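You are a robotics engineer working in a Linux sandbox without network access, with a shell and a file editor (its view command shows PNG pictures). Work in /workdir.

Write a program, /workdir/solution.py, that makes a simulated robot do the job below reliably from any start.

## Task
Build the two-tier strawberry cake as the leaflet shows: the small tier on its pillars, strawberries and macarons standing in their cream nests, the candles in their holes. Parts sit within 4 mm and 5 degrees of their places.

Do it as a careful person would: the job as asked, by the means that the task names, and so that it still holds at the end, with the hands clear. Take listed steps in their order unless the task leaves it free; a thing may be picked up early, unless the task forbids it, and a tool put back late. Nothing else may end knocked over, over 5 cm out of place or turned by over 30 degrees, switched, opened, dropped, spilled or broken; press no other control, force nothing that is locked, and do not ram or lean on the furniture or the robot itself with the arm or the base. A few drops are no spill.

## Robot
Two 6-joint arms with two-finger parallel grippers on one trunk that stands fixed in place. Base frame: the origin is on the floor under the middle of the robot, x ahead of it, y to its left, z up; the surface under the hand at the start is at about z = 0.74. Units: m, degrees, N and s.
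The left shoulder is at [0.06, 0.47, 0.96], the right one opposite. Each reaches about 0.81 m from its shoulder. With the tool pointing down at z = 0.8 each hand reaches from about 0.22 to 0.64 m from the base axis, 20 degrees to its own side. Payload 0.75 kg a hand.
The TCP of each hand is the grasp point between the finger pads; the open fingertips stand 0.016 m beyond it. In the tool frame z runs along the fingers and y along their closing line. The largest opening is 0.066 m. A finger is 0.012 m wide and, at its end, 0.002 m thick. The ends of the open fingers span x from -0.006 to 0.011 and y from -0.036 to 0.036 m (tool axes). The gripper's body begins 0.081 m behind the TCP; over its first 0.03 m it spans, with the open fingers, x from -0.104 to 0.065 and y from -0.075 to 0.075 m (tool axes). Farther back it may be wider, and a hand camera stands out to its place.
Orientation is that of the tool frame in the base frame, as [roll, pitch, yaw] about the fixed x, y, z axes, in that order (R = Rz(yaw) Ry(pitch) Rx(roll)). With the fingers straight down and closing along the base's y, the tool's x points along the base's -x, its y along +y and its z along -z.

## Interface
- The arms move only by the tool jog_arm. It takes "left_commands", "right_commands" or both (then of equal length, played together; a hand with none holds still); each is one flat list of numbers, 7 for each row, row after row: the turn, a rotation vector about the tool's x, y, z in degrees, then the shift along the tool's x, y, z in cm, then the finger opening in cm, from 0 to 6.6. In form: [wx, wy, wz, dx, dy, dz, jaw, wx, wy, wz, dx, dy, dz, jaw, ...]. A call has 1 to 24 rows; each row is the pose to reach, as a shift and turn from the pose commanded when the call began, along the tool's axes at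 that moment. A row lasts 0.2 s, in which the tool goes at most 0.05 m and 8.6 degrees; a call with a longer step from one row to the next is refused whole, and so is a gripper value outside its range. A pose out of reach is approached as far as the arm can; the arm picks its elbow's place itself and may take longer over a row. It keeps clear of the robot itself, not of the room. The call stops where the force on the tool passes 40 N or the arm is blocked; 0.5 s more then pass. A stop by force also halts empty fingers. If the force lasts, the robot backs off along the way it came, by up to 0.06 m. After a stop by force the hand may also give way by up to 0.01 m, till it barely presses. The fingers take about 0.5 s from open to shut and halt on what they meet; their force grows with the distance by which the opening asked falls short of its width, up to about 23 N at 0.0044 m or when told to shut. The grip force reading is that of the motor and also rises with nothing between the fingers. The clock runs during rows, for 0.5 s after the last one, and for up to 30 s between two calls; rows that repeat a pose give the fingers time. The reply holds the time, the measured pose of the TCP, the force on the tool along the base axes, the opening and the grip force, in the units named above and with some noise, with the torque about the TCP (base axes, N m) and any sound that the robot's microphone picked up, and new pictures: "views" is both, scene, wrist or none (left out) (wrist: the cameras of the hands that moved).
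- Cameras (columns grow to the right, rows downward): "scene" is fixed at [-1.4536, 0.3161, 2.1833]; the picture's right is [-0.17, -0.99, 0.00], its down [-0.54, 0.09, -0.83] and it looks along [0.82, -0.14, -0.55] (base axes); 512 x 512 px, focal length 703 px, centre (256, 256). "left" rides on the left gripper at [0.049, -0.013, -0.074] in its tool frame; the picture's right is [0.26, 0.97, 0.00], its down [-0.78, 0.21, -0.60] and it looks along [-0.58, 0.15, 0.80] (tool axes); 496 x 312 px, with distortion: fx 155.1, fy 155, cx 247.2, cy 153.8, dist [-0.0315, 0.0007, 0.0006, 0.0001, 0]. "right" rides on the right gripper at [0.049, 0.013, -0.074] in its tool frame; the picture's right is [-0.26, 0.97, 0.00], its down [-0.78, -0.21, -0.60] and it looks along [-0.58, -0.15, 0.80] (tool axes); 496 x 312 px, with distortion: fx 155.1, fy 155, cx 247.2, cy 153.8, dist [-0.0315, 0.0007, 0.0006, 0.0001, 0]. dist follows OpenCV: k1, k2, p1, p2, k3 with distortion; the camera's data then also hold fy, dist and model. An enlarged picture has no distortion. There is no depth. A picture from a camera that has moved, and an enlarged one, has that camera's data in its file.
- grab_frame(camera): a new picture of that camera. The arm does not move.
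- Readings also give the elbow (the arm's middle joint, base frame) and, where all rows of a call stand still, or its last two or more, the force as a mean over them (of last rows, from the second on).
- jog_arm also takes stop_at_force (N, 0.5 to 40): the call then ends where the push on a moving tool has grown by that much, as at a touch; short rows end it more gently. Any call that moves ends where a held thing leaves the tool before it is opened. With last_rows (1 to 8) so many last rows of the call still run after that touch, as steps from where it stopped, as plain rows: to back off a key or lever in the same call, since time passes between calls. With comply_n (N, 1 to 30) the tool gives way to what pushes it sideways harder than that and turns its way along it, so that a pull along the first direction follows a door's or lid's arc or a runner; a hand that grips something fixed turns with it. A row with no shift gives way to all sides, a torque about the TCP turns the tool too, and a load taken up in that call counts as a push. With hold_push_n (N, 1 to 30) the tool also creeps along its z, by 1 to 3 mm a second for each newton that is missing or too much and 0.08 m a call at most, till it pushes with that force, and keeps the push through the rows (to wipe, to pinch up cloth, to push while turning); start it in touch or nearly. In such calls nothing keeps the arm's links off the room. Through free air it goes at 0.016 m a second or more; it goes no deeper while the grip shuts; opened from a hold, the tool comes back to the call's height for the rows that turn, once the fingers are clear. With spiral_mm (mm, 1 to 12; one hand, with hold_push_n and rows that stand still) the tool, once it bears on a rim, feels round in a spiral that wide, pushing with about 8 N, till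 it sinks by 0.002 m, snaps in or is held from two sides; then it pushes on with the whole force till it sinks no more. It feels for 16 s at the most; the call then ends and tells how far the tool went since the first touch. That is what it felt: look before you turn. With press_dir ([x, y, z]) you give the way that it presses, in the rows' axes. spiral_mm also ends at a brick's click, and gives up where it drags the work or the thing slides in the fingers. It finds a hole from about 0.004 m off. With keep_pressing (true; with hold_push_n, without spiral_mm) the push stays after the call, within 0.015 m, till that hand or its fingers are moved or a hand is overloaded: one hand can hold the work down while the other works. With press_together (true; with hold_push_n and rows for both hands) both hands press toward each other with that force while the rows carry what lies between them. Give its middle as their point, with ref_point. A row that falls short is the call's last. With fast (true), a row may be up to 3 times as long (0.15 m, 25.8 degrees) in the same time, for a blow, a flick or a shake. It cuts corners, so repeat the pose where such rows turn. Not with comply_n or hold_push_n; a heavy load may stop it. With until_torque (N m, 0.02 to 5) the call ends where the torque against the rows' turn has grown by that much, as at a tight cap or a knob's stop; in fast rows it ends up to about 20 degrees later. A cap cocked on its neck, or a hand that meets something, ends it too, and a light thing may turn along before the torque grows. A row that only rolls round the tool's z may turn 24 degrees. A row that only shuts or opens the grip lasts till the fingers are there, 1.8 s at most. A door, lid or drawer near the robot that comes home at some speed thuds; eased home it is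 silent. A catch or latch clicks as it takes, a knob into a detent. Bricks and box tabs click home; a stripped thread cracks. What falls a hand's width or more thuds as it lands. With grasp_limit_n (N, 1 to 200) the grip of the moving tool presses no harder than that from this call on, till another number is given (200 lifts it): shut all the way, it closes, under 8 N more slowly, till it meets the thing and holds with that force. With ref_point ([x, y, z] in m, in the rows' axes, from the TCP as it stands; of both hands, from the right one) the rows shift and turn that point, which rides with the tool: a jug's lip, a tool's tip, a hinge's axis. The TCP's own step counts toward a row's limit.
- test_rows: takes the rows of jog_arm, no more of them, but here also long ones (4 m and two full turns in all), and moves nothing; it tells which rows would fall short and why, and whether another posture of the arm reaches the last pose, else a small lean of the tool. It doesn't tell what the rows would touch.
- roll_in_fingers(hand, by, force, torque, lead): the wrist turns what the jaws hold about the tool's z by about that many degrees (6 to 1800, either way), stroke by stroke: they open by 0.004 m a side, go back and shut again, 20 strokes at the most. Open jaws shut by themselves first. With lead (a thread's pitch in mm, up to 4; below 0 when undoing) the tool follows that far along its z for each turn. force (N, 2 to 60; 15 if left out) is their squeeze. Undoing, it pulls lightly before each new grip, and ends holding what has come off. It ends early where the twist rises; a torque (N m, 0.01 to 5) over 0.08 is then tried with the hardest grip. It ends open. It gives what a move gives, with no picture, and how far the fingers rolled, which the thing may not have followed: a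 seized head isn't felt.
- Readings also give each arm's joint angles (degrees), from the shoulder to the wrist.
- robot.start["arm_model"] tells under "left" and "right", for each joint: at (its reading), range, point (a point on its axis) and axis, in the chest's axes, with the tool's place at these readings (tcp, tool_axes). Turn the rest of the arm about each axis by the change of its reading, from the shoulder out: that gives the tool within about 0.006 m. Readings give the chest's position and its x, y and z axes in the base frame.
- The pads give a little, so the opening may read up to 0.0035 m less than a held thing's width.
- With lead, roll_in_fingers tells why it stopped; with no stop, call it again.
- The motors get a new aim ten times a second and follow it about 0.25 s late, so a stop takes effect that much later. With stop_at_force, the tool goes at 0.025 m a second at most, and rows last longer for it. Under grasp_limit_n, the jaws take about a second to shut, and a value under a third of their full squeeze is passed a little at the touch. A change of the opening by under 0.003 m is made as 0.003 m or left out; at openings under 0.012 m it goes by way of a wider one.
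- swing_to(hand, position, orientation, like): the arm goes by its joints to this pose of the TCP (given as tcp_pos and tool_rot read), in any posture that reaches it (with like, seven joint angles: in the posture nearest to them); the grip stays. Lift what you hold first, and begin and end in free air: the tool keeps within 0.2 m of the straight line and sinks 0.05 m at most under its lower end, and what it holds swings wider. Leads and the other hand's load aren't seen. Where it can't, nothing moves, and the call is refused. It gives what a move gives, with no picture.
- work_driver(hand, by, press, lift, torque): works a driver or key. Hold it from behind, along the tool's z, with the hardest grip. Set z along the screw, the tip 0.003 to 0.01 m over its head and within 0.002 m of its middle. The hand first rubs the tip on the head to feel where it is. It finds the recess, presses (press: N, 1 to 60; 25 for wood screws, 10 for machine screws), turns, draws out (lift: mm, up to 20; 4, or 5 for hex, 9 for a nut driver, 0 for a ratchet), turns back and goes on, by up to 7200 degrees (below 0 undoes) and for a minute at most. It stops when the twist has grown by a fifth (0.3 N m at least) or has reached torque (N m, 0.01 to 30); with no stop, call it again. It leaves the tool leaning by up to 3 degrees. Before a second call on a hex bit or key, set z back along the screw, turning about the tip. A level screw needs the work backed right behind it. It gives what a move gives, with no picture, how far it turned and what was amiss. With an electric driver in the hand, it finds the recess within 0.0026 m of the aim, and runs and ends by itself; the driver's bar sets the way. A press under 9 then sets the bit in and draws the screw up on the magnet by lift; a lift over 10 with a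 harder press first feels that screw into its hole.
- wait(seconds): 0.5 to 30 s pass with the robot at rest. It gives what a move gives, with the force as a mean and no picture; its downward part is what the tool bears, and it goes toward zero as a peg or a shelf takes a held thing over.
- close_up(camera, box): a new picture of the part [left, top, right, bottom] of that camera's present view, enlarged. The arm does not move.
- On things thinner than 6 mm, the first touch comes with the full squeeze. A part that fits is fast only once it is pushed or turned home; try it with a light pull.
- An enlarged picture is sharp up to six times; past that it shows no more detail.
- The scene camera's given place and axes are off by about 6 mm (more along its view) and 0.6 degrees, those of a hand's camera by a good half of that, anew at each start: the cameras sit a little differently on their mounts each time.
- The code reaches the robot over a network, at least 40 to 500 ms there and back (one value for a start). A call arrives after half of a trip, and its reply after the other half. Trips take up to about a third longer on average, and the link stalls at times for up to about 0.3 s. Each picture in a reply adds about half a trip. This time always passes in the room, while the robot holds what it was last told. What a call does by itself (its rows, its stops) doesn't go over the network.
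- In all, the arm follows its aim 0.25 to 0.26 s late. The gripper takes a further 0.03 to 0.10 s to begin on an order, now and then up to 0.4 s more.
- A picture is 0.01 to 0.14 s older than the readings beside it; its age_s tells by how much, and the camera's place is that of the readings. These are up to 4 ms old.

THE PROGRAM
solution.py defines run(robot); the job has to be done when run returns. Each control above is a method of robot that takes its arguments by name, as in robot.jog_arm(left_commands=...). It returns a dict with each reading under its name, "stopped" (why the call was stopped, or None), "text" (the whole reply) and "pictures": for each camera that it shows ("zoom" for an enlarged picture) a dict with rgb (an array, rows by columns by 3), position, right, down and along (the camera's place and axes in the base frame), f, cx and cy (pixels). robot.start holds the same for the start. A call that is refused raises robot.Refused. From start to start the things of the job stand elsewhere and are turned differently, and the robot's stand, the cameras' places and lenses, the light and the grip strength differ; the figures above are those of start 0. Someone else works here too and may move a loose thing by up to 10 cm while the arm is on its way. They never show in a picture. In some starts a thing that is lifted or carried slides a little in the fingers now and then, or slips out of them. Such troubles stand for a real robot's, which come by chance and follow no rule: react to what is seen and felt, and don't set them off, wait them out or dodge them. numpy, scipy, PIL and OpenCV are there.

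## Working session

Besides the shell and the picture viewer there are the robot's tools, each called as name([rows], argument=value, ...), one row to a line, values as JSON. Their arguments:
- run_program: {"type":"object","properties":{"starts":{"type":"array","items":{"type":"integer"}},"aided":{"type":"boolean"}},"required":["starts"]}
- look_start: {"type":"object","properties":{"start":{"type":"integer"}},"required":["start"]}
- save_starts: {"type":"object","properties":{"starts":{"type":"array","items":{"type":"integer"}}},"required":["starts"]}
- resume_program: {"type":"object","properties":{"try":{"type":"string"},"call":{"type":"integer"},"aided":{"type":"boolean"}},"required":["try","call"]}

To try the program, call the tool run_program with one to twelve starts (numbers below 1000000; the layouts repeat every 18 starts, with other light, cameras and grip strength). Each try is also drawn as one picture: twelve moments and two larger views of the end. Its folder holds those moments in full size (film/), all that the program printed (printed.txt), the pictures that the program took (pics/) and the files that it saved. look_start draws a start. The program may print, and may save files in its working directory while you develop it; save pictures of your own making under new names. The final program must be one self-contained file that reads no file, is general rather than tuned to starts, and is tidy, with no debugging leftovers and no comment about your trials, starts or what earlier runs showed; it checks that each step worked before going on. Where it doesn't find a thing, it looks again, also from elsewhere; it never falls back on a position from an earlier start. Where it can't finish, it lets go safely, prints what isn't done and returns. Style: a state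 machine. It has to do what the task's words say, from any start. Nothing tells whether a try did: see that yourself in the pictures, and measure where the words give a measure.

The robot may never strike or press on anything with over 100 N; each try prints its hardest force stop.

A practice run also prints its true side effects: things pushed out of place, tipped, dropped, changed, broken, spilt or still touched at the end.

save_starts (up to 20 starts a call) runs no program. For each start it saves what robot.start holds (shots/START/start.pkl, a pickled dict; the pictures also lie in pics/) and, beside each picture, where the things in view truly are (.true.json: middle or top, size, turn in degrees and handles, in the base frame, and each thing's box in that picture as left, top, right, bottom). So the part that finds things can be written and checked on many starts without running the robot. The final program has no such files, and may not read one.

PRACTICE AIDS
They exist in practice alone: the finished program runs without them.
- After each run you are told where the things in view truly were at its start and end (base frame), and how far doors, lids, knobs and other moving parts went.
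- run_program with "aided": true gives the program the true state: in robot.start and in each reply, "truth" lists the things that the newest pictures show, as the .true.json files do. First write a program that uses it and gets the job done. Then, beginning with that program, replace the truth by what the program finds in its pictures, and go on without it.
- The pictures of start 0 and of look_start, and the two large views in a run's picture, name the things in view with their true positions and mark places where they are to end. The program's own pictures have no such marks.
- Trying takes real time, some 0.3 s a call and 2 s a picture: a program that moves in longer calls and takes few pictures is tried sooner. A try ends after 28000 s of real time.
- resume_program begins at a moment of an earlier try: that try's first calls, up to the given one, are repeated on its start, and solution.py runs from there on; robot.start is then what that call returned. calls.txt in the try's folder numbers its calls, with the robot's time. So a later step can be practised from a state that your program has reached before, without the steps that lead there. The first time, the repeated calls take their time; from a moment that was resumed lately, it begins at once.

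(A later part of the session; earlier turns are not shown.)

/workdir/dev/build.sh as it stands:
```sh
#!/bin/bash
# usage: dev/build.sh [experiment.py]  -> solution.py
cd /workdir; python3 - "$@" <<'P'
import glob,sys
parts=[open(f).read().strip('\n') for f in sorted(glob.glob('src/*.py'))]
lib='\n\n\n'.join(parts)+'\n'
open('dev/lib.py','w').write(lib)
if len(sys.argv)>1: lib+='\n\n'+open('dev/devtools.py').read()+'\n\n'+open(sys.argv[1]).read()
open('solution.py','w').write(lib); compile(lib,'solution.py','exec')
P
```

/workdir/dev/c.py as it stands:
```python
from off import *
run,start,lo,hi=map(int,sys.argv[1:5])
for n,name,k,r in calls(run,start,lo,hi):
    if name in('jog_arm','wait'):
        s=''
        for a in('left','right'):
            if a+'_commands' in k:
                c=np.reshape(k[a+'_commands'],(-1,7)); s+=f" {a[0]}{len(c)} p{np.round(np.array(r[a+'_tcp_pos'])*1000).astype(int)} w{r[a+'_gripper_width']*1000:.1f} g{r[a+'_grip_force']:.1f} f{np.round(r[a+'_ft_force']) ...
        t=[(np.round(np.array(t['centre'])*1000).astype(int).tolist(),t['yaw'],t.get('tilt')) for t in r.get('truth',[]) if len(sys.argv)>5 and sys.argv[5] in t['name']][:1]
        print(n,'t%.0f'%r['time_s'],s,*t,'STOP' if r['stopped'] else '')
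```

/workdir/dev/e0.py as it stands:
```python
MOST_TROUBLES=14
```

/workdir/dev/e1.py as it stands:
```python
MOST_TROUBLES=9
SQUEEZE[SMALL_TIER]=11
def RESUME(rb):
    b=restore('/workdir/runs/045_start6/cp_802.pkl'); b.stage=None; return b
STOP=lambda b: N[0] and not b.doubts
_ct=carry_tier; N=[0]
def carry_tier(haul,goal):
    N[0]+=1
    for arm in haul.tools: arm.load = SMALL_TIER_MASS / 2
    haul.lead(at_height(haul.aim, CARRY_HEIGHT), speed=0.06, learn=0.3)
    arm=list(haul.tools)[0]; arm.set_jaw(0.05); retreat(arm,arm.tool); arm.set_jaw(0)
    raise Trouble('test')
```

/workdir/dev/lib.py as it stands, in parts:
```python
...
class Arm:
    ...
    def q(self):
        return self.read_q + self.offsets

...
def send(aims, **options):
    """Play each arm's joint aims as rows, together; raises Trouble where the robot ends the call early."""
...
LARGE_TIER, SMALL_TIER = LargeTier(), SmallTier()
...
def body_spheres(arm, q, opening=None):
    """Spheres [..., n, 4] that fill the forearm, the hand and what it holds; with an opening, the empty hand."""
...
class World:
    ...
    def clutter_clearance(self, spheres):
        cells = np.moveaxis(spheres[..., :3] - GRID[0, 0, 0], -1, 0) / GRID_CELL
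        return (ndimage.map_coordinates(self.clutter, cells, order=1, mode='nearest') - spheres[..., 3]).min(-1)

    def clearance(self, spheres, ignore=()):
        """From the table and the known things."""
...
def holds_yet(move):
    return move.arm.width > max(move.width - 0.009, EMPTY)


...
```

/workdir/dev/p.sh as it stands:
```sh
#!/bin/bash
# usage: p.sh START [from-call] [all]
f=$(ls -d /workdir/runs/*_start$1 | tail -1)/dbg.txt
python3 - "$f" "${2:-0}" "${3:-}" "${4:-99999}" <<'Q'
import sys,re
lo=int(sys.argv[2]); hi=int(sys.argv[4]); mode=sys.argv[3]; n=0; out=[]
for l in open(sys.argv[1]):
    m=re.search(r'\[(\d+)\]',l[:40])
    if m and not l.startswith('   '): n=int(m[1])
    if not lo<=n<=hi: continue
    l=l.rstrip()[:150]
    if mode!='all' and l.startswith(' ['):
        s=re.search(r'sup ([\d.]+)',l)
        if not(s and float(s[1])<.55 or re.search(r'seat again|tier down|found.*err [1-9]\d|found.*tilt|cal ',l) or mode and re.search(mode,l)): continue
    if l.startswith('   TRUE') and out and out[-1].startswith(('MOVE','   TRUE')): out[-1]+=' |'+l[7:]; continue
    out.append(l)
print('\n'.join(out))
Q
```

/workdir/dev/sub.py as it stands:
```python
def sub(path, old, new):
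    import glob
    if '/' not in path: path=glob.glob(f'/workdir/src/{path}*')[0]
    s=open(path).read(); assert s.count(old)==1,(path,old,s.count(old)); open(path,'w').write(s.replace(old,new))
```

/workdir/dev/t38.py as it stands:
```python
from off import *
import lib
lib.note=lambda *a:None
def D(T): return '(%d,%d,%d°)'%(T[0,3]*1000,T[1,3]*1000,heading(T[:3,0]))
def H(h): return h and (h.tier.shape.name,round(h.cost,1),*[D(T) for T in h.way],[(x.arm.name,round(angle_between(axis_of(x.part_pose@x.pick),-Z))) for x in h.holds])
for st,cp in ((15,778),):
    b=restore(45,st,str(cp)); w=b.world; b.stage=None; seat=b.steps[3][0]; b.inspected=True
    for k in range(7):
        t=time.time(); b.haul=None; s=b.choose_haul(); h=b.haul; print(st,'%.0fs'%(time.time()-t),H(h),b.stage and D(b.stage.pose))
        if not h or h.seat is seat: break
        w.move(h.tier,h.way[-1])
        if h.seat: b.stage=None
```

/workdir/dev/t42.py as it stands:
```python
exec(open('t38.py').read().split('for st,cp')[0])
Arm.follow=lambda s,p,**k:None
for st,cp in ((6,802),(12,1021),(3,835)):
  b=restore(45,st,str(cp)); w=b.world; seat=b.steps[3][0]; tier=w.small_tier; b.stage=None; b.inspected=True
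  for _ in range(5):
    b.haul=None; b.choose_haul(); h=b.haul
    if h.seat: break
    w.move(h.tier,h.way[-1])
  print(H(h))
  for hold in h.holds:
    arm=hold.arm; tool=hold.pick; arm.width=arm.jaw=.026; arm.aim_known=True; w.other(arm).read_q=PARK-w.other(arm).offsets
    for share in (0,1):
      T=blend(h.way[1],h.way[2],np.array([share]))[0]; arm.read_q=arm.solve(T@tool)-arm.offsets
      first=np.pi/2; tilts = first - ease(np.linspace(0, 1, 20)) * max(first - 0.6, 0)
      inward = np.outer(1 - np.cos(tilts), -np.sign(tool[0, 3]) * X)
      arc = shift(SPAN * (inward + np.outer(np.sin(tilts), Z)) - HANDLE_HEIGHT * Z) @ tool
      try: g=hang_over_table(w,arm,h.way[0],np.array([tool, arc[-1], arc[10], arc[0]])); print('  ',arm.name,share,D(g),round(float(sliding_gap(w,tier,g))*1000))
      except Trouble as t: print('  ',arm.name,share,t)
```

```bash
cd /workdir; dev/p.sh 6 800 | head -30; cd dev;  python3 c.py 51 6 817 840 small | cut -c1-170
```

```text
><lambda> [802] t1515
>choose_haul [802] t1515
HAUL [802] t1515 small tier c3.9 (357,-226,-62°) (357,-226,-62°) (446,-6,-93°) (446,-6,-93°) seat [('left', 30), ('right', 37)]
   !! 821 jog_arm stopped in row 3 (right hand): the held thing left the tool; the commanded pose is now the measured one []
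TROUBLE [821] carry_tier a move ended early: stopped in row 3 (right hand): the held thing left the tool; the commanded pose is now the measured one [
>recover [821] t1566
>return_tier [821] t1566
TROUBLE [822] return_tier the small tier has slipped in the right hand ['return_tier', 'carry_tier', 'lead', 'check_hold']
>recover [822] t1568
>return_tier [822] t1568
>locate [832] t1609
 [843] small sup 0.00 [157 172] [0 0] [  0.  -0.   0.   0.   0. 156.]
 [849] small sup 0.01 [154 171 178 166 174] [0 0 0 0 9] [ -1.8  10.4  -0.8  -0.    0.1 -18.2]
TROUBLE [849] locate the small tier is nowhere to be seen ['locate', 'locate_small_tier', 'find_small_tier']
>recover [849] t1643
>locate [849] t1643
 [853] small sup 0.01 [181 172] [0 5] [ -8.4  11.6   1.5  -0.    0.  151.5]
 [859] small sup 0.02 [170 172 179 174 174] [4 2 0 4 4] [ -0.7 -27.9  -1.2   0.    0.1  92.8]
TROUBLE [859] locate the small tier is nowhere to be seen ['locate', 'locate_small_tier', 'find_small_tier']
>recover [859] t1660
>locate [859] t1660
>survey [859] t1660
TROUBLE [912] survey the small tier is nowhere to be seen ['survey', 'survey', 'find_small_tier']
>finish [912] t1739
   TRUE [ 0.6  0.2 -0. ] 0 | [-0.2  0.6 -0. ] 0 | [ 0.2  0.4 -0. ] 0 | [-0.6  0.8 -0. ] 0 | [-0.3  0.7 -0.2] 0 | [-0.3 -0.7 -0.2] 0 | [-0.7  0.7 -0.2] 0 | [-0.7  0.3 -0.2] 0
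real 209 cpu 9 sim 1742.3 {'jog_arm': array([ 65. , 171.9]), 'close_up': array([45. , 29.2]), 'swing_to': array([1. , 0.6])}
817 t1554  r11 p[ 382 -302  768] w41.0 g0.0 f[0 0 3] ([348, -226, 774], -62.0, 0) 
818 t1558  r3 p[ 380 -301  767] w22.2 g8.4 f[-1 -1  2] ([347, -227, 774], -63.0, 0) 
819 t1563  l24 p[ 319 -147  906] w21.8 g9.2 f[-5 11 -4] r24 p[ 380 -303  914] w21.8 g8.9 f[ 0  0 -6] ([346, -224, 919], -64.0, 3) 
820 t1564  l1 p[ 319 -147  907] w21.8 g8.6 f[-4  9 -5] r1 p[ 380 -302  914] w21.8 g8.7 f[ 0  0 -6] ([346, -224, 920], -64.0, 3) 
821 t1566  l3 p[ 320 -147  909] w49.9 g0.0 f[-6 15 -3] ([424, -419, 774], 116.0, 180) STOP
822 t1568  l7 p[ 318 -148  901] w49.9 g0.1 f[  3 -10  -2] r7 p[ 379 -302  915] w0.0 g13.6 f[ 5  0 -4] ([424, -419, 774], 116.0, 180) 
823 t1571  r14 p[ 288 -473 1128] w0.0 g14.1 f[5 3 3] ([424, -419, 774], 116.0, 180) 
824 t1581  l24 p[ 309 -121  944] w49.9 g0.1 f[  6 -15   1] ([424, -419, 774], 116.0, 180) 
825 t1587  l24 p[248  52 947] w49.9 g0.1 f[ 6 -8 -1] ([424, -419, 774], 116.0, 180) 
826 t1589  l8 p[240  71 947] w49.9 g0.0 f[ 4 -8 -1] ([424, -419, 774], 116.0, 180) 
827 t1593  l15 p[241  70 905] w49.9 g0.0 f[ 0 -1  3] ([424, -419, 774], 116.0, 180) 
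828 t1598  l21 p[306 186 834] w49.9 g0.0 f[ 2 -2  3] ([424, -419, 774], 116.0, 180) 
829 t1602  l18 p[320 210 768] w49.9 g0.0 f[-4  1  4] ([424, -419, 774], 116.0, 180) 
830 t1603  l2 p[321 209 768] w49.9 g0.0 f[ 2 -1  0] ([424, -419, 774], 116.0, 180) 
831 t1605  l5 p[320 209 768] w62.8 g0.0 f[-1  0  1] ([424, -419, 774], 116.0, 180) 
832 t1609  l16 p[325 223 814] w62.8 g0.1 f[ 0  0 -6] ([424, -419, 774], 116.0, 180) 
834 t1614  l19 p[ 282  474 1127] w62.8 g0.1 f[-1 -1 -4] ([424, -419, 774], 116.0, 180) 
835 t1618  r18 p[ 421  -86 1012] w0.0 g13.8 f[-6 -9 -4] ([424, -419, 774], 116.0, 180) 
836 t1620  r3 p[ 422  -85 1012] w65.9 g0.0 f[-1 -2  0] ([424, -419, 774], 116.0, 180) 
838 t1625  r18 p[ 288 -472 1129] w65.9 g0.0 f[4 2 4] ([424, -419, 774], 116.0, 180) 
839 t1628  l12 p[293 288 941] w62.8 g0.0 f[2 0 4] ([424, -419, 774], 116.0, 180) 
840 t1629  l3 p[292 288 940] w65.9 g0.1 f[0 0 2] ([424, -419, 774], 116.0, 180) 
```

```bash
cd /workdir/dev; python3 - <<'E'
from sub import sub
sub('80',"PILLAR: 9, SMALL_TIER: 5}","PILLAR: 9, SMALL_TIER: 6}")
sub('90','''        haul = self.haul
        holders = [hold.arm for hold in haul.holds if holds_yet(hold)]
''','''        haul = self.haul
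        send({arm: [arm.aim] * 2 for arm in haul.tools})
        holders = [hold.arm for hold in haul.holds if hold.arm in haul.tools and holds_yet(hold)]
''')
E
cd ..; sed -i '/^SQUEEZE/d' dev/e1.py; dev/build.sh dev/e1.py
```

```text
(no output)
```

resume_program(try="045_start6", call=802, aided=true)

```text
start 6: the program ran to its end; ended at 1681 s after 60 calls; force stops 2, the hardest at 43 N; side effects: baking cocoa tin was pushed out of place; picture: runs/052_start6/film.png
truly, at the start (base frame, m): large cake tier middle [0.434, -0.007, 0.781], turned -93.0 degrees; small cake tier middle [0.43, -0.303, 0.774], turned -157.0 degrees; cake pillar middle [0.624, -0.229, 0.798], turned -91.0 degrees; cake pillar middle [0.624, -0.281, 0.798], turned -91.0 degrees; cake pillar middle [0.623, -0.333, 0.798], turned -91.0 degrees; cake pillar middle [0.623, -0.385, 0.798], turned -91.0 degrees; birthday candle middle [0.573, -0.215, 0.788], turned -91.0 degrees; birthday candle middle [0.572, -0.261, 0.788], turned -91.0 degrees; birthday candle middle [0.572, -0.307, 0.788], turned -91.0 degrees; birthday candle middle [0.571, -0.353, 0.788], turned -91.0 degrees; birthday candle middle [0.571, -0.399, 0.788], turned -91.0 degrees; hulled strawberry middle [0.324, 0.399, 0.759], turned -176.0 degrees; hulled strawberry middle [0.392, 0.136, 0.754], turned 165.0 degrees; hulled strawberry middle [0.625, 0.417, 0.759], turned -60.0 degrees; hulled strawberry middle [0.533, 0.409, 0.759], turned 120.0 degrees; hulled strawberry middle [0.649, 0.272, 0.759], turned 12.0 degrees
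truly, at the end (base frame, m): large cake tier middle [0.434, -0.007, 0.781], turned -93.0 degrees; small cake tier middle [0.457, -0.386, 0.774], turned -45.0 degrees; cake pillar middle [0.466, 0.022, 0.818], turned -64.0 degrees; cake pillar middle [0.405, 0.026, 0.818], turned -53.0 degrees; cake pillar middle [0.463, -0.039, 0.818], turned -57.0 degrees; cake pillar middle [0.402, -0.035, 0.818], turned -43.0 degrees; birthday candle middle [0.573, -0.215, 0.788], turned -91.0 degrees; birthday candle middle [0.572, -0.261, 0.788], turned -91.0 degrees; birthday candle middle [0.572, -0.307, 0.788], turned -91.0 degrees; birthday candle middle [0.571, -0.353, 0.788], turned -91.0 degrees; birthday candle middle [0.571, -0.399, 0.788], turned -91.0 degrees; hulled strawberry middle [0.377, 0.057, 0.835], turned 145.0 degrees; hulled strawberry middle [0.392, 0.136, 0.754], turned 165.0 degrees; hulled strawberry middle [0.37, -0.064, 0.835], turned -77.0 degrees; hulled strawberry middle [0.497, 0.05, 0.835], turned 18.0 degrees; hulled strawberry middle [0.49, -0.07, 0.835], turned -46.0 degrees
carry_tier: test
return_tier: a move ended early: stopped in row 11 (right hand): the force on the tool passed its limit at 43 N (the readings are from after the stop); the commanded pose is now the measured one
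return_tier: a move ended early: stopped in row 12 (right hand): the force on the tool passed its limit at 40 N (the readings are from after the stop); the commanded pose is now the measured one
return_tier: a move ended early: stopped in row 12 (right hand): the held thing left the tool; the commanded pose is now the measured one
```

```bash
cd /workdir; dev/p.sh 6 800 | head -12; cd dev;  python3 c.py 52 6 817 836 small | cut -c1-170
```

```text
><lambda> [802] t1515
>choose_haul [802] t1515
HAUL [802] t1515 small tier c3.9 (357,-226,-62°) (357,-226,-62°) (446,-6,-93°) (446,-6,-93°) seat [('left', 30), ('right', 37)]
TROUBLE [823] carry_tier test ['carry_tier', 'carry_tier']
>recover [823] t1574
>return_tier [823] t1574
   !! 830 jog_arm stopped in row 11 (right hand): the force on the tool passed its limit at 43 N (the readings are from after the stop); the commanded
TROUBLE [830] return_tier a move ended early: stopped in row 11 (right hand): the force on the tool passed its limit at 43 N (the readings are from af
>recover [830] t1601
>return_tier [830] t1601
   !! 836 jog_arm stopped in row 12 (right hand): the force on the tool passed its limit at 40 N (the readings are from after the stop); the commanded
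TROUBLE [836] return_tier a move ended early: stopped in row 12 (right hand): the force on the tool passed its limit at 40 N (the readings are from af
817 t1555  r11 p[ 382 -301  769] w41.7 g0.1 f[ 1 -1  2] ([348, -226, 774], -62.0, 0) 
818 t1558  r3 p[ 382 -301  768] w23.4 g4.9 f[ 1 -1  4] ([347, -226, 774], -63.0, 0) 
819 t1564  l24 p[ 319 -147  903] w23.4 g5.3 f[-2  5 -5] r24 p[ 381 -301  914] w23.4 g5.3 f[ 1  1 -7] ([346, -223, 917], -63.0, 4) 
820 t1564  l1 p[ 319 -147  903] w23.4 g5.4 f[-3  5 -5] r1 p[ 381 -301  914] w23.4 g4.4 f[ 1  1 -6] ([346, -223, 918], -63.0, 4) 
821 t1566  l3 p[ 318 -148  906] w50.3 g0.2 f[-2  5 -4] ([383, -300, 823], 111.0, 101) 
822 t1570  l16 p[ 314 -137  954] w50.3 g0.0 f[ 2 -4 -4] ([384, -300, 824], 112.0, 101) 
823 t1574  l3 p[ 315 -138  961] w0.8 g0.0 f[  5 -14   1] ([384, -300, 824], 113.0, 101) 
824 t1575  l2 p[ 315 -138  961] w0.8 g0.0 f[  5 -13   2] r2 p[ 383 -303  916] w23.8 g5.7 f[ 3  0 -5] ([384, -300, 824], 113.0, 101) 
825 t1580  l24 p[ 287  470 1131] w0.8 g0.1 f[ 5 -2  4] ([385, -300, 825], 113.0, 101) 
826 t1582  l2 p[ 284  472 1130] w0.8 g0.1 f[ 4 -1  5] ([385, -300, 825], 113.0, 101) 
827 t1591  r16 p[ 371 -280  915] w23.8 g5.2 f[ 7  1 -5] ([372, -276, 824], 113.0, 101) 
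828 t1594  r9 p[ 371 -277  910] w23.8 g6.2 f[-3  0  8] ([373, -274, 823], 113.0, 103) 
829 t1598  r21 p[ 439 -390  851] w22.2 g5.2 f[-14   5  25] ([412, -334, 811], -62.0, 41) 
830 t1601  r20 p[ 457 -398  846] w21.1 g5.2 f[ 9 -2  0] ([428, -344, 807], -58.0, 36) STOP
831 t1602  r2 p[ 457 -398  846] w21.1 g4.5 f[ 8 -1  0] ([428, -343, 807], -58.0, 36) 
832 t1613  r24 p[ 443 -386  912] w21.1 g4.3 f[11 -1 -5] ([442, -383, 837], -34.0, 85) 
833 t1618  r22 p[ 353 -294  915] w21.1 g4.6 f[ 8  0 -6] ([347, -291, 840], 2.0, 85) 
834 t1621  r9 p[ 353 -293  905] w21.1 g4.8 f[0 0 0] ([347, -291, 830], 4.0, 85) 
835 t1626  r21 p[ 450 -387  846] w21.5 g5.2 f[-8  4 14] ([407, -347, 805], -40.0, 33) 
836 t1628  r19 p[ 473 -394  836] w21.1 g5.0 f[5 0 2] ([428, -354, 798], -40.0, 27) STOP
```

```bash
cd /workdir/dev; python3 - <<'E'
from sub import sub
sub('85','''        room = world.clearance(body_spheres(arm, q[k]), ignore=(world.small_tier,)).min()
        if room > 0.005 and''','''        hand = body_spheres(arm, q[k])
        room = min(world.clearance(hand, ignore=(world.small_tier,)).min(), world.clutter_clearance(hand).min())
        if room > 0.008 and''')
E
./build.sh; timeout 300 python3 t42.py | tail -15; cd ..; dev/build.sh dev/e0.py
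```

```text
('small tier', np.float64(3.9), '(357,-226,-62°)', '(357,-226,-62°)', '(446,-6,-93°)', '(446,-6,-93°)', [('left', 30), ('right', 37)])
   left 0 (295,140,-120°) 14
   left 1 (295,160,-105°) 13
   right 0 (400,-279,-45°) 80
   right 1 (415,-279,-75°) 62
('small tier', np.float64(2.7), '(325,-219,-75°)', '(325,-219,-75°)', '(481,-47,-90°)', '(481,-47,-90°)', [('left', 30), ('right', 45)])
   left 0 (265,-79,-90°) 22
   left 1 (295,80,-120°) 30
   right 0 (340,-360,-60°) 99
   right 1 (383,-287,-75°) 57
('small tier', np.float64(2.7), '(295,-219,-86°)', '(295,-219,-86°)', '(526,-20,-86°)', '(526,-20,-86°)', [('left', 38), ('right', 30)])
   left 0 (280,-59,-105°) 38
   left 1 (295,-19,-120°) 35
   right 0 (300,-319,-56°) 54
   right 1 (306,-79,-56°) 30
```

run_program(starts=[15,0,2,4,5,8,9,10], aided=true)

```text
start 15: the program ran to its end; ended at 2599 s after 1192 calls; force stops 0; side effects: none; picture: runs/053_start15/film.png
truly, at the start (base frame, m): large cake tier middle [0.384, -0.096, 0.781], turned -171.0 degrees; small cake tier middle [0.4, -0.421, 0.774], turned -166.0 degrees; cake pillar middle [0.621, -0.344, 0.798], turned -90.0 degrees; cake pillar middle [0.621, -0.396, 0.798], turned -90.0 degrees; cake pillar middle [0.621, -0.448, 0.798], turned -90.0 degrees; cake pillar middle [0.621, -0.5, 0.798], turned -90.0 degrees; birthday candle middle [0.569, -0.33, 0.788], turned -90.0 degrees; birthday candle middle [0.569, -0.376, 0.788], turned -90.0 degrees; birthday candle middle [0.569, -0.422, 0.788], turned -90.0 degrees; birthday candle middle [0.569, -0.468, 0.788], turned -90.0 degrees; birthday candle middle [0.569, -0.514, 0.788], turned -90.0 degrees; hulled strawberry middle [0.474, 0.235, 0.767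], turned 100.0 degrees; hulled strawberry middle [0.525, 0.321, 0.759], turned 87.0 degrees; hulled strawberry middle [0.616, -0.188, 0.759], turned -144.0 degrees; hulled strawberry middle [0.695, 0.247, 0.759], turned -127.0 degrees; hulled strawberry middle [0.349, 0.242, 0.759], turned -13.0 degrees
truly, at the end (base frame, m): large cake tier middle [0.426, -0.095, 0.781], turned -169.0 degrees; small cake tier middle [0.426, -0.096, 0.892], turned -79.0 degrees; cake pillar middle [0.45, -0.06, 0.818], turned -55.0 degrees; cake pillar middle [0.39, -0.071, 0.818], turned -45.0 degrees; cake pillar middle [0.402, -0.131, 0.818], turned -45.0 degrees; birthday candle middle [0.468, -0.088, 0.942], turned -67.0 degrees; birthday candle middle [0.431, -0.055, 0.942], turned -59.0 degrees; birthday candle middle [0.447, -0.133, 0.942], turned -46.0 degrees; birthday candle middle [0.388, -0.079, 0.942], turned -31.0 degrees; birthday candle middle [0.397, -0.126, 0.942], turned -144.0 degrees; hulled strawberry middle [0.474, -0.026, 0.835], turned 62.0 degrees; hulled strawberry middle [0.427, -0.096, 0.939], turned -27.0 degrees; hulled strawberry middle [0.496, -0.142, 0.835], turned -78.0 degrees; hulled strawberry middle [0.379, -0.165, 0.835], turned -155.0 degrees; hulled strawberry middle [0.357, -0.048, 0.835], turned -54.0 degrees; pistachio macaron middle [0.443, -0.181, 0.834], turned 151.0 degrees
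slide_tier: a move ended early: stopped in row 16 (right hand): the held thing left the tool; the commanded pose is now the measured one
The cake is built.

start 0: the program ran to its end; ended at 2203 s after 1148 calls; force stops 0; side effects: none; picture: runs/053_start0/film.png
truly, at the start (base frame, m): large cake tier middle [0.545, 0.018, 0.781], turned -92.0 degrees; small cake tier middle [0.382, -0.251, 0.774], turned -52.0 degrees; cake pillar middle [0.578, -0.243, 0.798], turned -82.0 degrees; cake pillar middle [0.585, -0.295, 0.798], turned -82.0 degrees; cake pillar middle [0.593, -0.346, 0.798], turned -82.0 degrees; cake pillar middle [0.6, -0.398, 0.798], turned -82.0 degrees; birthday candle middle [0.525, -0.237, 0.788], turned -82.0 degrees; birthday candle middle [0.531, -0.282, 0.788], turned -82.0 degrees; birthday candle middle [0.538, -0.328, 0.788], turned -82.0 degrees; birthday candle middle [0.544, -0.373, 0.788], turned -82.0 degrees; birthday candle middle [0.55, -0.419, 0.788], turned -82.0 degrees; hulled strawberry middle [0.284, 0.009, 0.759], turned -70.0 degrees; hulled strawberry middle [0.505, 0.239, 0.767], turned 152.0 degrees; hulled strawberry middle [0.692, 0.319, 0.759], turned -104.0 degrees; hulled strawberry middle [0.314, 0.123, 0.759], turned 47.0 degrees; hulled strawberry middle [0.684, 0.242, 0.759], turned 104.0 degrees
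truly, at the end (base frame, m): large cake tier middle [0.51, 0.029, 0.781], turned -92.0 degrees; small cake tier middle [0.51, 0.029, 0.892], turned -92.0 degrees; cake pillar middle [0.481, 0.061, 0.818], turned -13.0 degrees; cake pillar middle [0.539, -0.002, 0.818], turned -18.0 degrees; cake pillar middle [0.478, 0.0, 0.818], turned -36.0 degrees; birthday candle middle [0.524, 0.069, 0.942], turned 45.0 degrees; birthday candle middle [0.552, 0.028, 0.942], turned 39.0 degrees; birthday candle middle [0.477, 0.055, 0.942], turned 27.0 degrees; birthday candle middle [0.522, -0.011, 0.942], turned 31.0 degrees; birthday candle middle [0.476, 0.006, 0.942], turned 0.0 degrees; hulled strawberry middle [0.568, -0.033, 0.835], turned -154.0 degrees; hulled strawberry middle [0.448, -0.028, 0.835], turned -162.0 degrees; hulled strawberry middle [0.452, 0.091, 0.835], turned -131.0 degrees; hulled strawberry middle [0.572, 0.087, 0.835], turned -117.0 degrees; hulled strawberry middle [0.511, 0.03, 0.939], turned 100.0 degrees; pistachio macaron middle [0.598, 0.025, 0.834], turned -92.0 degrees
insert: the candle does not go into its seat
The cake is built.

start 2: the program ran to its end; ended at 2521 s after 1171 calls; force stops 0; side effects: none; picture: runs/053_start2/film.png
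truly, at the start (base frame, m): large cake tier middle [0.551, 0.06, 0.781], turned -89.0 degrees; small cake tier middle [0.417, -0.315, 0.774], turned 168.0 degrees; cake pillar middle [0.634, -0.161, 0.798], turned -94.0 degrees; cake pillar middle [0.63, -0.212, 0.798], turned -94.0 degrees; cake pillar middle [0.626, -0.264, 0.798], turned -94.0 degrees; cake pillar middle [0.622, -0.316, 0.798], turned -94.0 degrees; birthday candle middle [0.583, -0.143, 0.788], turned -94.0 degrees; birthday candle middle [0.58, -0.188, 0.788], turned -94.0 degrees; birthday candle middle [0.576, -0.234, 0.788], turned -94.0 degrees; birthday candle middle [0.572, -0.28, 0.788], turned -94.0 degrees; birthday candle middle [0.569, -0.326, 0.788], turned -94.0 degrees; hulled strawberry middle [0.658, 0.256, 0.759], turned 38.0 degrees; hulled strawberry middle [0.343, 0.127, 0.759], turned 118.0 degrees; hulled strawberry middle [0.354, -0.05, 0.759], turned 96.0 degrees; hulled strawberry middle [0.556, 0.498, 0.759], turned -2.0 degrees; hulled strawberry middle [0.436, 0.298, 0.767], turned 118.0 degrees
truly, at the end (base frame, m): large cake tier middle [0.518, 0.043, 0.781], turned -91.0 degrees; small cake tier middle [0.518, 0.043, 0.892], turned -91.0 degrees; cake pillar middle [0.549, 0.073, 0.818], turned -49.0 degrees; cake pillar middle [0.488, 0.074, 0.818], turned 10.0 degrees; cake pillar middle [0.548, 0.012, 0.818], turned -146.0 degrees; cake pillar middle [0.487, 0.013, 0.818], turned -90.0 degrees; birthday candle middle [0.532, 0.082, 0.942], turned -51.0 degrees; birthday candle middle [0.56, 0.042, 0.942], turned 1.0 degrees; birthday candle middle [0.485, 0.068, 0.942], turned 17.0 degrees; birthday candle middle [0.531, 0.002, 0.942], turned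 -132.0 degrees; birthday candle middle [0.484, 0.018, 0.942], turned -34.0 degrees; hulled strawberry middle [0.519, 0.044, 0.939], turned -4.0 degrees; hulled strawberry middle [0.579, 0.101, 0.835], turned -26.0 degrees; hulled strawberry middle [0.576, -0.018, 0.835], turned 10.0 degrees; hulled strawberry middle [0.46, 0.105, 0.835], turned 94.0 degrees; hulled strawberry middle [0.457, -0.015, 0.835], turned -35.0 degrees
carry: the pillar cannot be set down there as it is held
carry: the pillar cannot be set down there as it is held
carry: the pillar cannot be set down there as it is held
slide_tier: a move ended early: stopped in row 16 (right hand): the held thing left the tool; the commanded pose is now the measured one
take_tier: the small tier is not where it was
The cake is built.

start 4: the program ran to its end; ended at 2390 s after 1172 calls; force stops 0; side effects: none; picture: runs/053_start4/film.png
truly, at the start (base frame, m): large cake tier middle [0.527, -0.034, 0.781], turned 177.0 degrees; small cake tier middle [0.416, -0.325, 0.774], turned -178.0 degrees; cake pillar middle [0.662, -0.246, 0.798], turned -95.0 degrees; cake pillar middle [0.658, -0.298, 0.798], turned -95.0 degrees; cake pillar middle [0.653, -0.35, 0.798], turned -95.0 degrees; cake pillar middle [0.649, -0.402, 0.798], turned -95.0 degrees; birthday candle middle [0.612, -0.228, 0.788], turned -95.0 degrees; birthday candle middle [0.608, -0.274, 0.788], turned -95.0 degrees; birthday candle middle [0.604, -0.319, 0.788], turned -95.0 degrees; birthday candle middle [0.6, -0.365, 0.788], turned -95.0 degrees; birthday candle middle [0.596, -0.411, 0.788], turned -95.0 degrees; hulled strawberry middle [0.471, 0.242, 0.767], turned -147.0 degrees; hulled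 strawberry middle [0.632, 0.392, 0.759], turned -146.0 degrees; hulled strawberry middle [0.313, 0.365, 0.759], turned -84.0 degrees; hulled strawberry middle [0.45, 0.376, 0.759], turned 108.0 degrees; hulled strawberry middle [0.273, 0.137, 0.759], turned -65.0 degrees
truly, at the end (base frame, m): large cake tier middle [0.496, -0.057, 0.781], turned 176.0 degrees; small cake tier middle [0.496, -0.057, 0.892], turned -94.0 degrees; cake pillar middle [0.528, -0.029, 0.818], turned -63.0 degrees; cake pillar middle [0.464, -0.086, 0.818], turned -82.0 degrees; cake pillar middle [0.468, -0.025, 0.818], turned -60.0 degrees; cake pillar middle [0.525, -0.09, 0.818], turned -60.0 degrees; birthday candle middle [0.512, -0.018, 0.942], turned -67.0 degrees; birthday candle middle [0.538, -0.061, 0.942], turned -63.0 degrees; birthday candle middle [0.464, -0.031, 0.942], turned -63.0 degrees; birthday candle middle [0.507, -0.099, 0.942], turned -69.0 degrees; birthday candle middle [0.461, -0.08, 0.942], turned -61.0 degrees; hulled strawberry middle [0.496, -0.057, 0.939], turned -77.0 degrees; hulled strawberry middle [0.441, 0.006, 0.835], turned 172.0 degrees; hulled strawberry middle [0.561, -0.001, 0.835], turned 37.0 degrees; hulled strawberry middle [0.433, -0.113, 0.835], turned -32.0 degrees; hulled strawberry middle [0.553, -0.12, 0.835], turned -99.0 degrees
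insert: the strawberry cannot be made out in the right hand
The cake is built.

start 5: the program ran to its end; ended at 2504 s after 1223 calls; force stops 0; side effects: none; picture: runs/053_start5/film.png
truly, at the start (base frame, m): large cake tier middle [0.536, -0.054, 0.781], turned -90.0 degrees; small cake tier middle [0.441, -0.285, 0.774], turned 1.0 degrees; cake pillar middle [0.664, -0.288, 0.798], turned -89.0 degrees; cake pillar middle [0.665, -0.34, 0.798], turned -89.0 degrees; cake pillar middle [0.667, -0.392, 0.798], turned -89.0 degrees; cake pillar middle [0.668, -0.444, 0.798], turned -89.0 degrees; birthday candle middle [0.613, -0.321, 0.788], turned -89.0 degrees; hulled strawberry middle [0.342, 0.383, 0.759], turned 131.0 degrees; hulled strawberry middle [0.319, -0.012, 0.759], turned -58.0 degrees; hulled strawberry middle [0.335, 0.204, 0.759], turned 118.0 degrees; hulled strawberry middle [0.657, 0.226, 0.759], turned -119.0 degrees; hulled strawberry middle [0.26, 0.266, 0.759], turned -109.0 degrees; pistachio macaron middle [0.589, 0.292, 0.764], turned -16.0 degrees; pistachio macaron middle [0.59, 0.24, 0.764], turned -16.0 degrees; pistachio macaron middle [0.591, 0.188, 0.764], turned -16.0 degrees; pistachio macaron middle [0.592, 0.136, 0.764], turned -16.0 degrees
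truly, at the end (base frame, m): large cake tier middle [0.505, -0.048, 0.781], turned -89.0 degrees; small cake tier middle [0.505, -0.048, 0.892], turned -88.0 degrees; cake pillar middle [0.536, -0.078, 0.818], turned -63.0 degrees; cake pillar middle [0.474, -0.019, 0.818], turned -54.0 degrees; cake pillar middle [0.534, -0.017, 0.818], turned -71.0 degrees; cake pillar middle [0.475, -0.079, 0.818], turned -55.0 degrees; birthday candle middle [0.516, -0.008, 0.942], turned -133.0 degrees; birthday candle middle [0.547, -0.047, 0.942], turned -47.0 degrees; birthday candle middle [0.519, -0.088, 0.942], turned -62.0 degrees; birthday candle middle [0.469, -0.025, 0.942], turned -50.0 degrees; birthday candle middle [0.471, -0.074, 0.942], turned -11.0 degrees; hulled strawberry middle [0.564, 0.013, 0.835], turned -94.0 degrees; hulled strawberry middle [0.567, -0.107, 0.835], turned -96.0 degrees; hulled strawberry middle [0.447, -0.11, 0.835], turned -44.0 degrees; hulled strawberry middle [0.444, 0.01, 0.835], turned -176.0 degrees; hulled strawberry middle [0.505, -0.048, 0.939], turned 106.0 degrees
no way to set a pillar into its seat
reach: the strawberry is not where it was
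The cake is built.

start 8: the program ran to its end; ended at 2533 s after 1278 calls; force stops 0; side effects: none; picture: runs/053_start8/film.png
truly, at the start (base frame, m): large cake tier middle [0.546, -0.045, 0.781], turned -90.0 degrees; small cake tier middle [0.399, -0.343, 0.774], turned 151.0 degrees; cake pillar middle [0.628, -0.249, 0.798], turned -84.0 degrees; cake pillar middle [0.634, -0.301, 0.798], turned -84.0 degrees; cake pillar middle [0.639, -0.353, 0.798], turned -84.0 degrees; cake pillar middle [0.645, -0.404, 0.798], turned -84.0 degrees; birthday candle middle [0.575, -0.241, 0.788], turned -84.0 degrees; birthday candle middle [0.58, -0.287, 0.788], turned -84.0 degrees; birthday candle middle [0.585, -0.333, 0.788], turned -84.0 degrees; birthday candle middle [0.59, -0.378, 0.788], turned -84.0 degrees; birthday candle middle [0.595, -0.424, 0.788], turned -84.0 degrees; hulled strawberry middle [0.607, 0.384, 0.759], turned -80.0 degrees; hulled strawberry middle [0.327, -0.028, 0.759], turned -99.0 degrees; hulled strawberry middle [0.415, 0.314, 0.767], turned 36.0 degrees; hulled strawberry middle [0.351, 0.211, 0.759], turned -53.0 degrees; hulled strawberry middle [0.656, 0.127, 0.759], turned 30.0 degrees
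truly, at the end (base frame, m): large cake tier middle [0.515, -0.029, 0.781], turned -86.0 degrees; small cake tier middle [0.515, -0.029, 0.892], turned -86.0 degrees; cake pillar middle [0.543, 0.004, 0.818], turned -29.0 degrees; cake pillar middle [0.486, -0.061, 0.818], turned -53.0 degrees; cake pillar middle [0.482, 0.0, 0.818], turned -52.0 degrees; cake pillar middle [0.547, -0.057, 0.818], turned -56.0 degrees; birthday candle middle [0.525, 0.011, 0.942], turned -30.0 degrees; birthday candle middle [0.557, -0.027, 0.942], turned 4.0 degrees; birthday candle middle [0.479, -0.007, 0.942], turned -72.0 degrees; birthday candle middle [0.531, -0.069, 0.942], turned -50.0 degrees; birthday candle middle [0.483, -0.056, 0.942], turned -46.0 degrees; hulled strawberry middle [0.451, 0.026, 0.835], turned -157.0 degrees; hulled strawberry middle [0.578, -0.085, 0.835], turned -128.0 degrees; hulled strawberry middle [0.571, 0.035, 0.835], turned 131.0 degrees; hulled strawberry middle [0.459, -0.093, 0.835], turned 142.0 degrees; hulled strawberry middle [0.516, -0.03, 0.939], turned -7.0 degrees
insert: the pillar does not go into its seat
slide_tier: a move ended early: stopped in row 15 (right hand): the held thing left the tool; the commanded pose is now the measured one
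The cake is built.

start 9: the program ran to its end; ended at 2168 s after 1123 calls; force stops 0; side effects: none; picture: runs/053_start9/film.png
truly, at the start (base frame, m): large cake tier middle [0.545, -0.058, 0.781], turned -96.0 degrees; small cake tier middle [0.41, -0.318, 0.774], turned 160.0 degrees; cake pillar middle [0.607, -0.27, 0.798], turned -74.0 degrees; cake pillar middle [0.622, -0.32, 0.798], turned -74.0 degrees; cake pillar middle [0.636, -0.37, 0.798], turned -74.0 degrees; cake pillar middle [0.651, -0.42, 0.798], turned -74.0 degrees; birthday candle middle [0.553, -0.271, 0.788], turned -74.0 degrees; birthday candle middle [0.566, -0.315, 0.788], turned -74.0 degrees; birthday candle middle [0.592, -0.404, 0.788], turned -74.0 degrees; birthday candle middle [0.605, -0.448, 0.788], turned -74.0 degrees; hulled strawberry middle [0.656, 0.215, 0.759], turned 81.0 degrees; hulled strawberry middle [0.514, 0.162, 0.767], turned 97.0 degrees; hulled strawberry middle [0.472, 0.219, 0.767], turned 117.0 degrees; hulled strawberry middle [0.671, 0.315, 0.759], turned -42.0 degrees; pistachio macaron middle [0.596, 0.315, 0.764], turned -30.0 degrees; pistachio macaron middle [0.595, 0.263, 0.764], turned -30.0 degrees
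truly, at the end (base frame, m): large cake tier middle [0.514, -0.041, 0.781], turned -94.0 degrees; small cake tier middle [0.513, -0.041, 0.892], turned -93.0 degrees; cake pillar middle [0.485, -0.009, 0.818], turned -37.0 degrees; cake pillar middle [0.481, -0.069, 0.818], turned -37.0 degrees; cake pillar middle [0.542, -0.073, 0.818], turned -39.0 degrees; birthday candle middle [0.529, -0.002, 0.942], turned 12.0 degrees; birthday candle middle [0.556, -0.044, 0.942], turned 14.0 degrees; birthday candle middle [0.481, -0.015, 0.942], turned -31.0 degrees; birthday candle middle [0.524, -0.082, 0.942], turned -38.0 degrees; birthday candle middle [0.478, -0.064, 0.942], turned -53.0 degrees; hulled strawberry middle [0.514, -0.041, 0.939], turned 23.0 degrees; hulled strawberry middle [0.578, 0.015, 0.835], turned 166.0 degrees; hulled strawberry middle [0.45, -0.097, 0.835], turned 14.0 degrees; hulled strawberry middle [0.458, 0.022, 0.835], turned -64.0 degrees; hulled strawberry middle [0.57, -0.105, 0.835], turned 67.0 degrees; pistachio macaron middle [0.602, -0.047, 0.834], turned 86.0 degrees
grasp: the strawberry is not where it was
The cake is built.

start 10: the program ran to its end; ended at 2011 s after 1022 calls; force stops 0; side effects: none; picture: runs/053_start10/film.png
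truly, at the start (base frame, m): large cake tier middle [0.494, -0.039, 0.781], turned -89.0 degrees; small cake tier middle [0.361, -0.377, 0.774], turned 63.0 degrees; cake pillar middle [0.618, -0.233, 0.798], turned -93.0 degrees; cake pillar middle [0.615, -0.285, 0.798], turned -93.0 degrees; cake pillar middle [0.612, -0.337, 0.798], turned -93.0 degrees; cake pillar middle [0.61, -0.389, 0.798], turned -93.0 degrees; birthday candle middle [0.567, -0.216, 0.788], turned -93.0 degrees; birthday candle middle [0.564, -0.262, 0.788], turned -93.0 degrees; birthday candle middle [0.562, -0.308, 0.788], turned -93.0 degrees; birthday candle middle [0.559, -0.354, 0.788], turned -93.0 degrees; birthday candle middle [0.557, -0.4, 0.788], turned -93.0 degrees; hulled strawberry middle [0.731, 0.175, 0.759], turned 67.0 degrees; hulled strawberry middle [0.458, 0.18, 0.767], turned 85.0 degrees; hulled strawberry middle [0.449, 0.367, 0.767], turned 130.0 degrees; hulled strawberry middle [0.73, 0.254, 0.759], turned -70.0 degrees; hulled strawberry middle [0.331, 0.189, 0.759], turned -128.0 degrees
truly, at the end (base frame, m): large cake tier middle [0.478, -0.056, 0.781], turned -89.0 degrees; small cake tier middle [0.478, -0.056, 0.892], turned -89.0 degrees; cake pillar middle [0.508, -0.025, 0.818], turned -78.0 degrees; cake pillar middle [0.509, -0.086, 0.818], turned -65.0 degrees; cake pillar middle [0.447, -0.026, 0.818], turned -55.0 degrees; cake pillar middle [0.448, -0.087, 0.818], turned -78.0 degrees; birthday candle middle [0.567, -0.216, 0.788], turned -93.0 degrees; birthday candle middle [0.564, -0.262, 0.788], turned -93.0 degrees; birthday candle middle [0.562, -0.308, 0.788], turned -93.0 degrees; birthday candle middle [0.559, -0.354,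 0.788], turned -93.0 degrees; birthday candle middle [0.557, -0.4, 0.788], turned -93.0 degrees; hulled strawberry middle [0.731, 0.175, 0.759], turned 67.0 degrees; hulled strawberry middle [0.419, -0.117, 0.835], turned -133.0 degrees; hulled strawberry middle [0.417, 0.003, 0.835], turned 84.0 degrees; hulled strawberry middle [0.537, 0.005, 0.835], turned -100.0 degrees; hulled strawberry middle [0.538, -0.115, 0.835], turned -119.0 degrees
no way to set a strawberry into its seat
no way to set a strawberry into its seat
no way to set a strawberry into its seat
no way to set a strawberry into its seat
Not done: 1 x strawberry, 5 x candle
```

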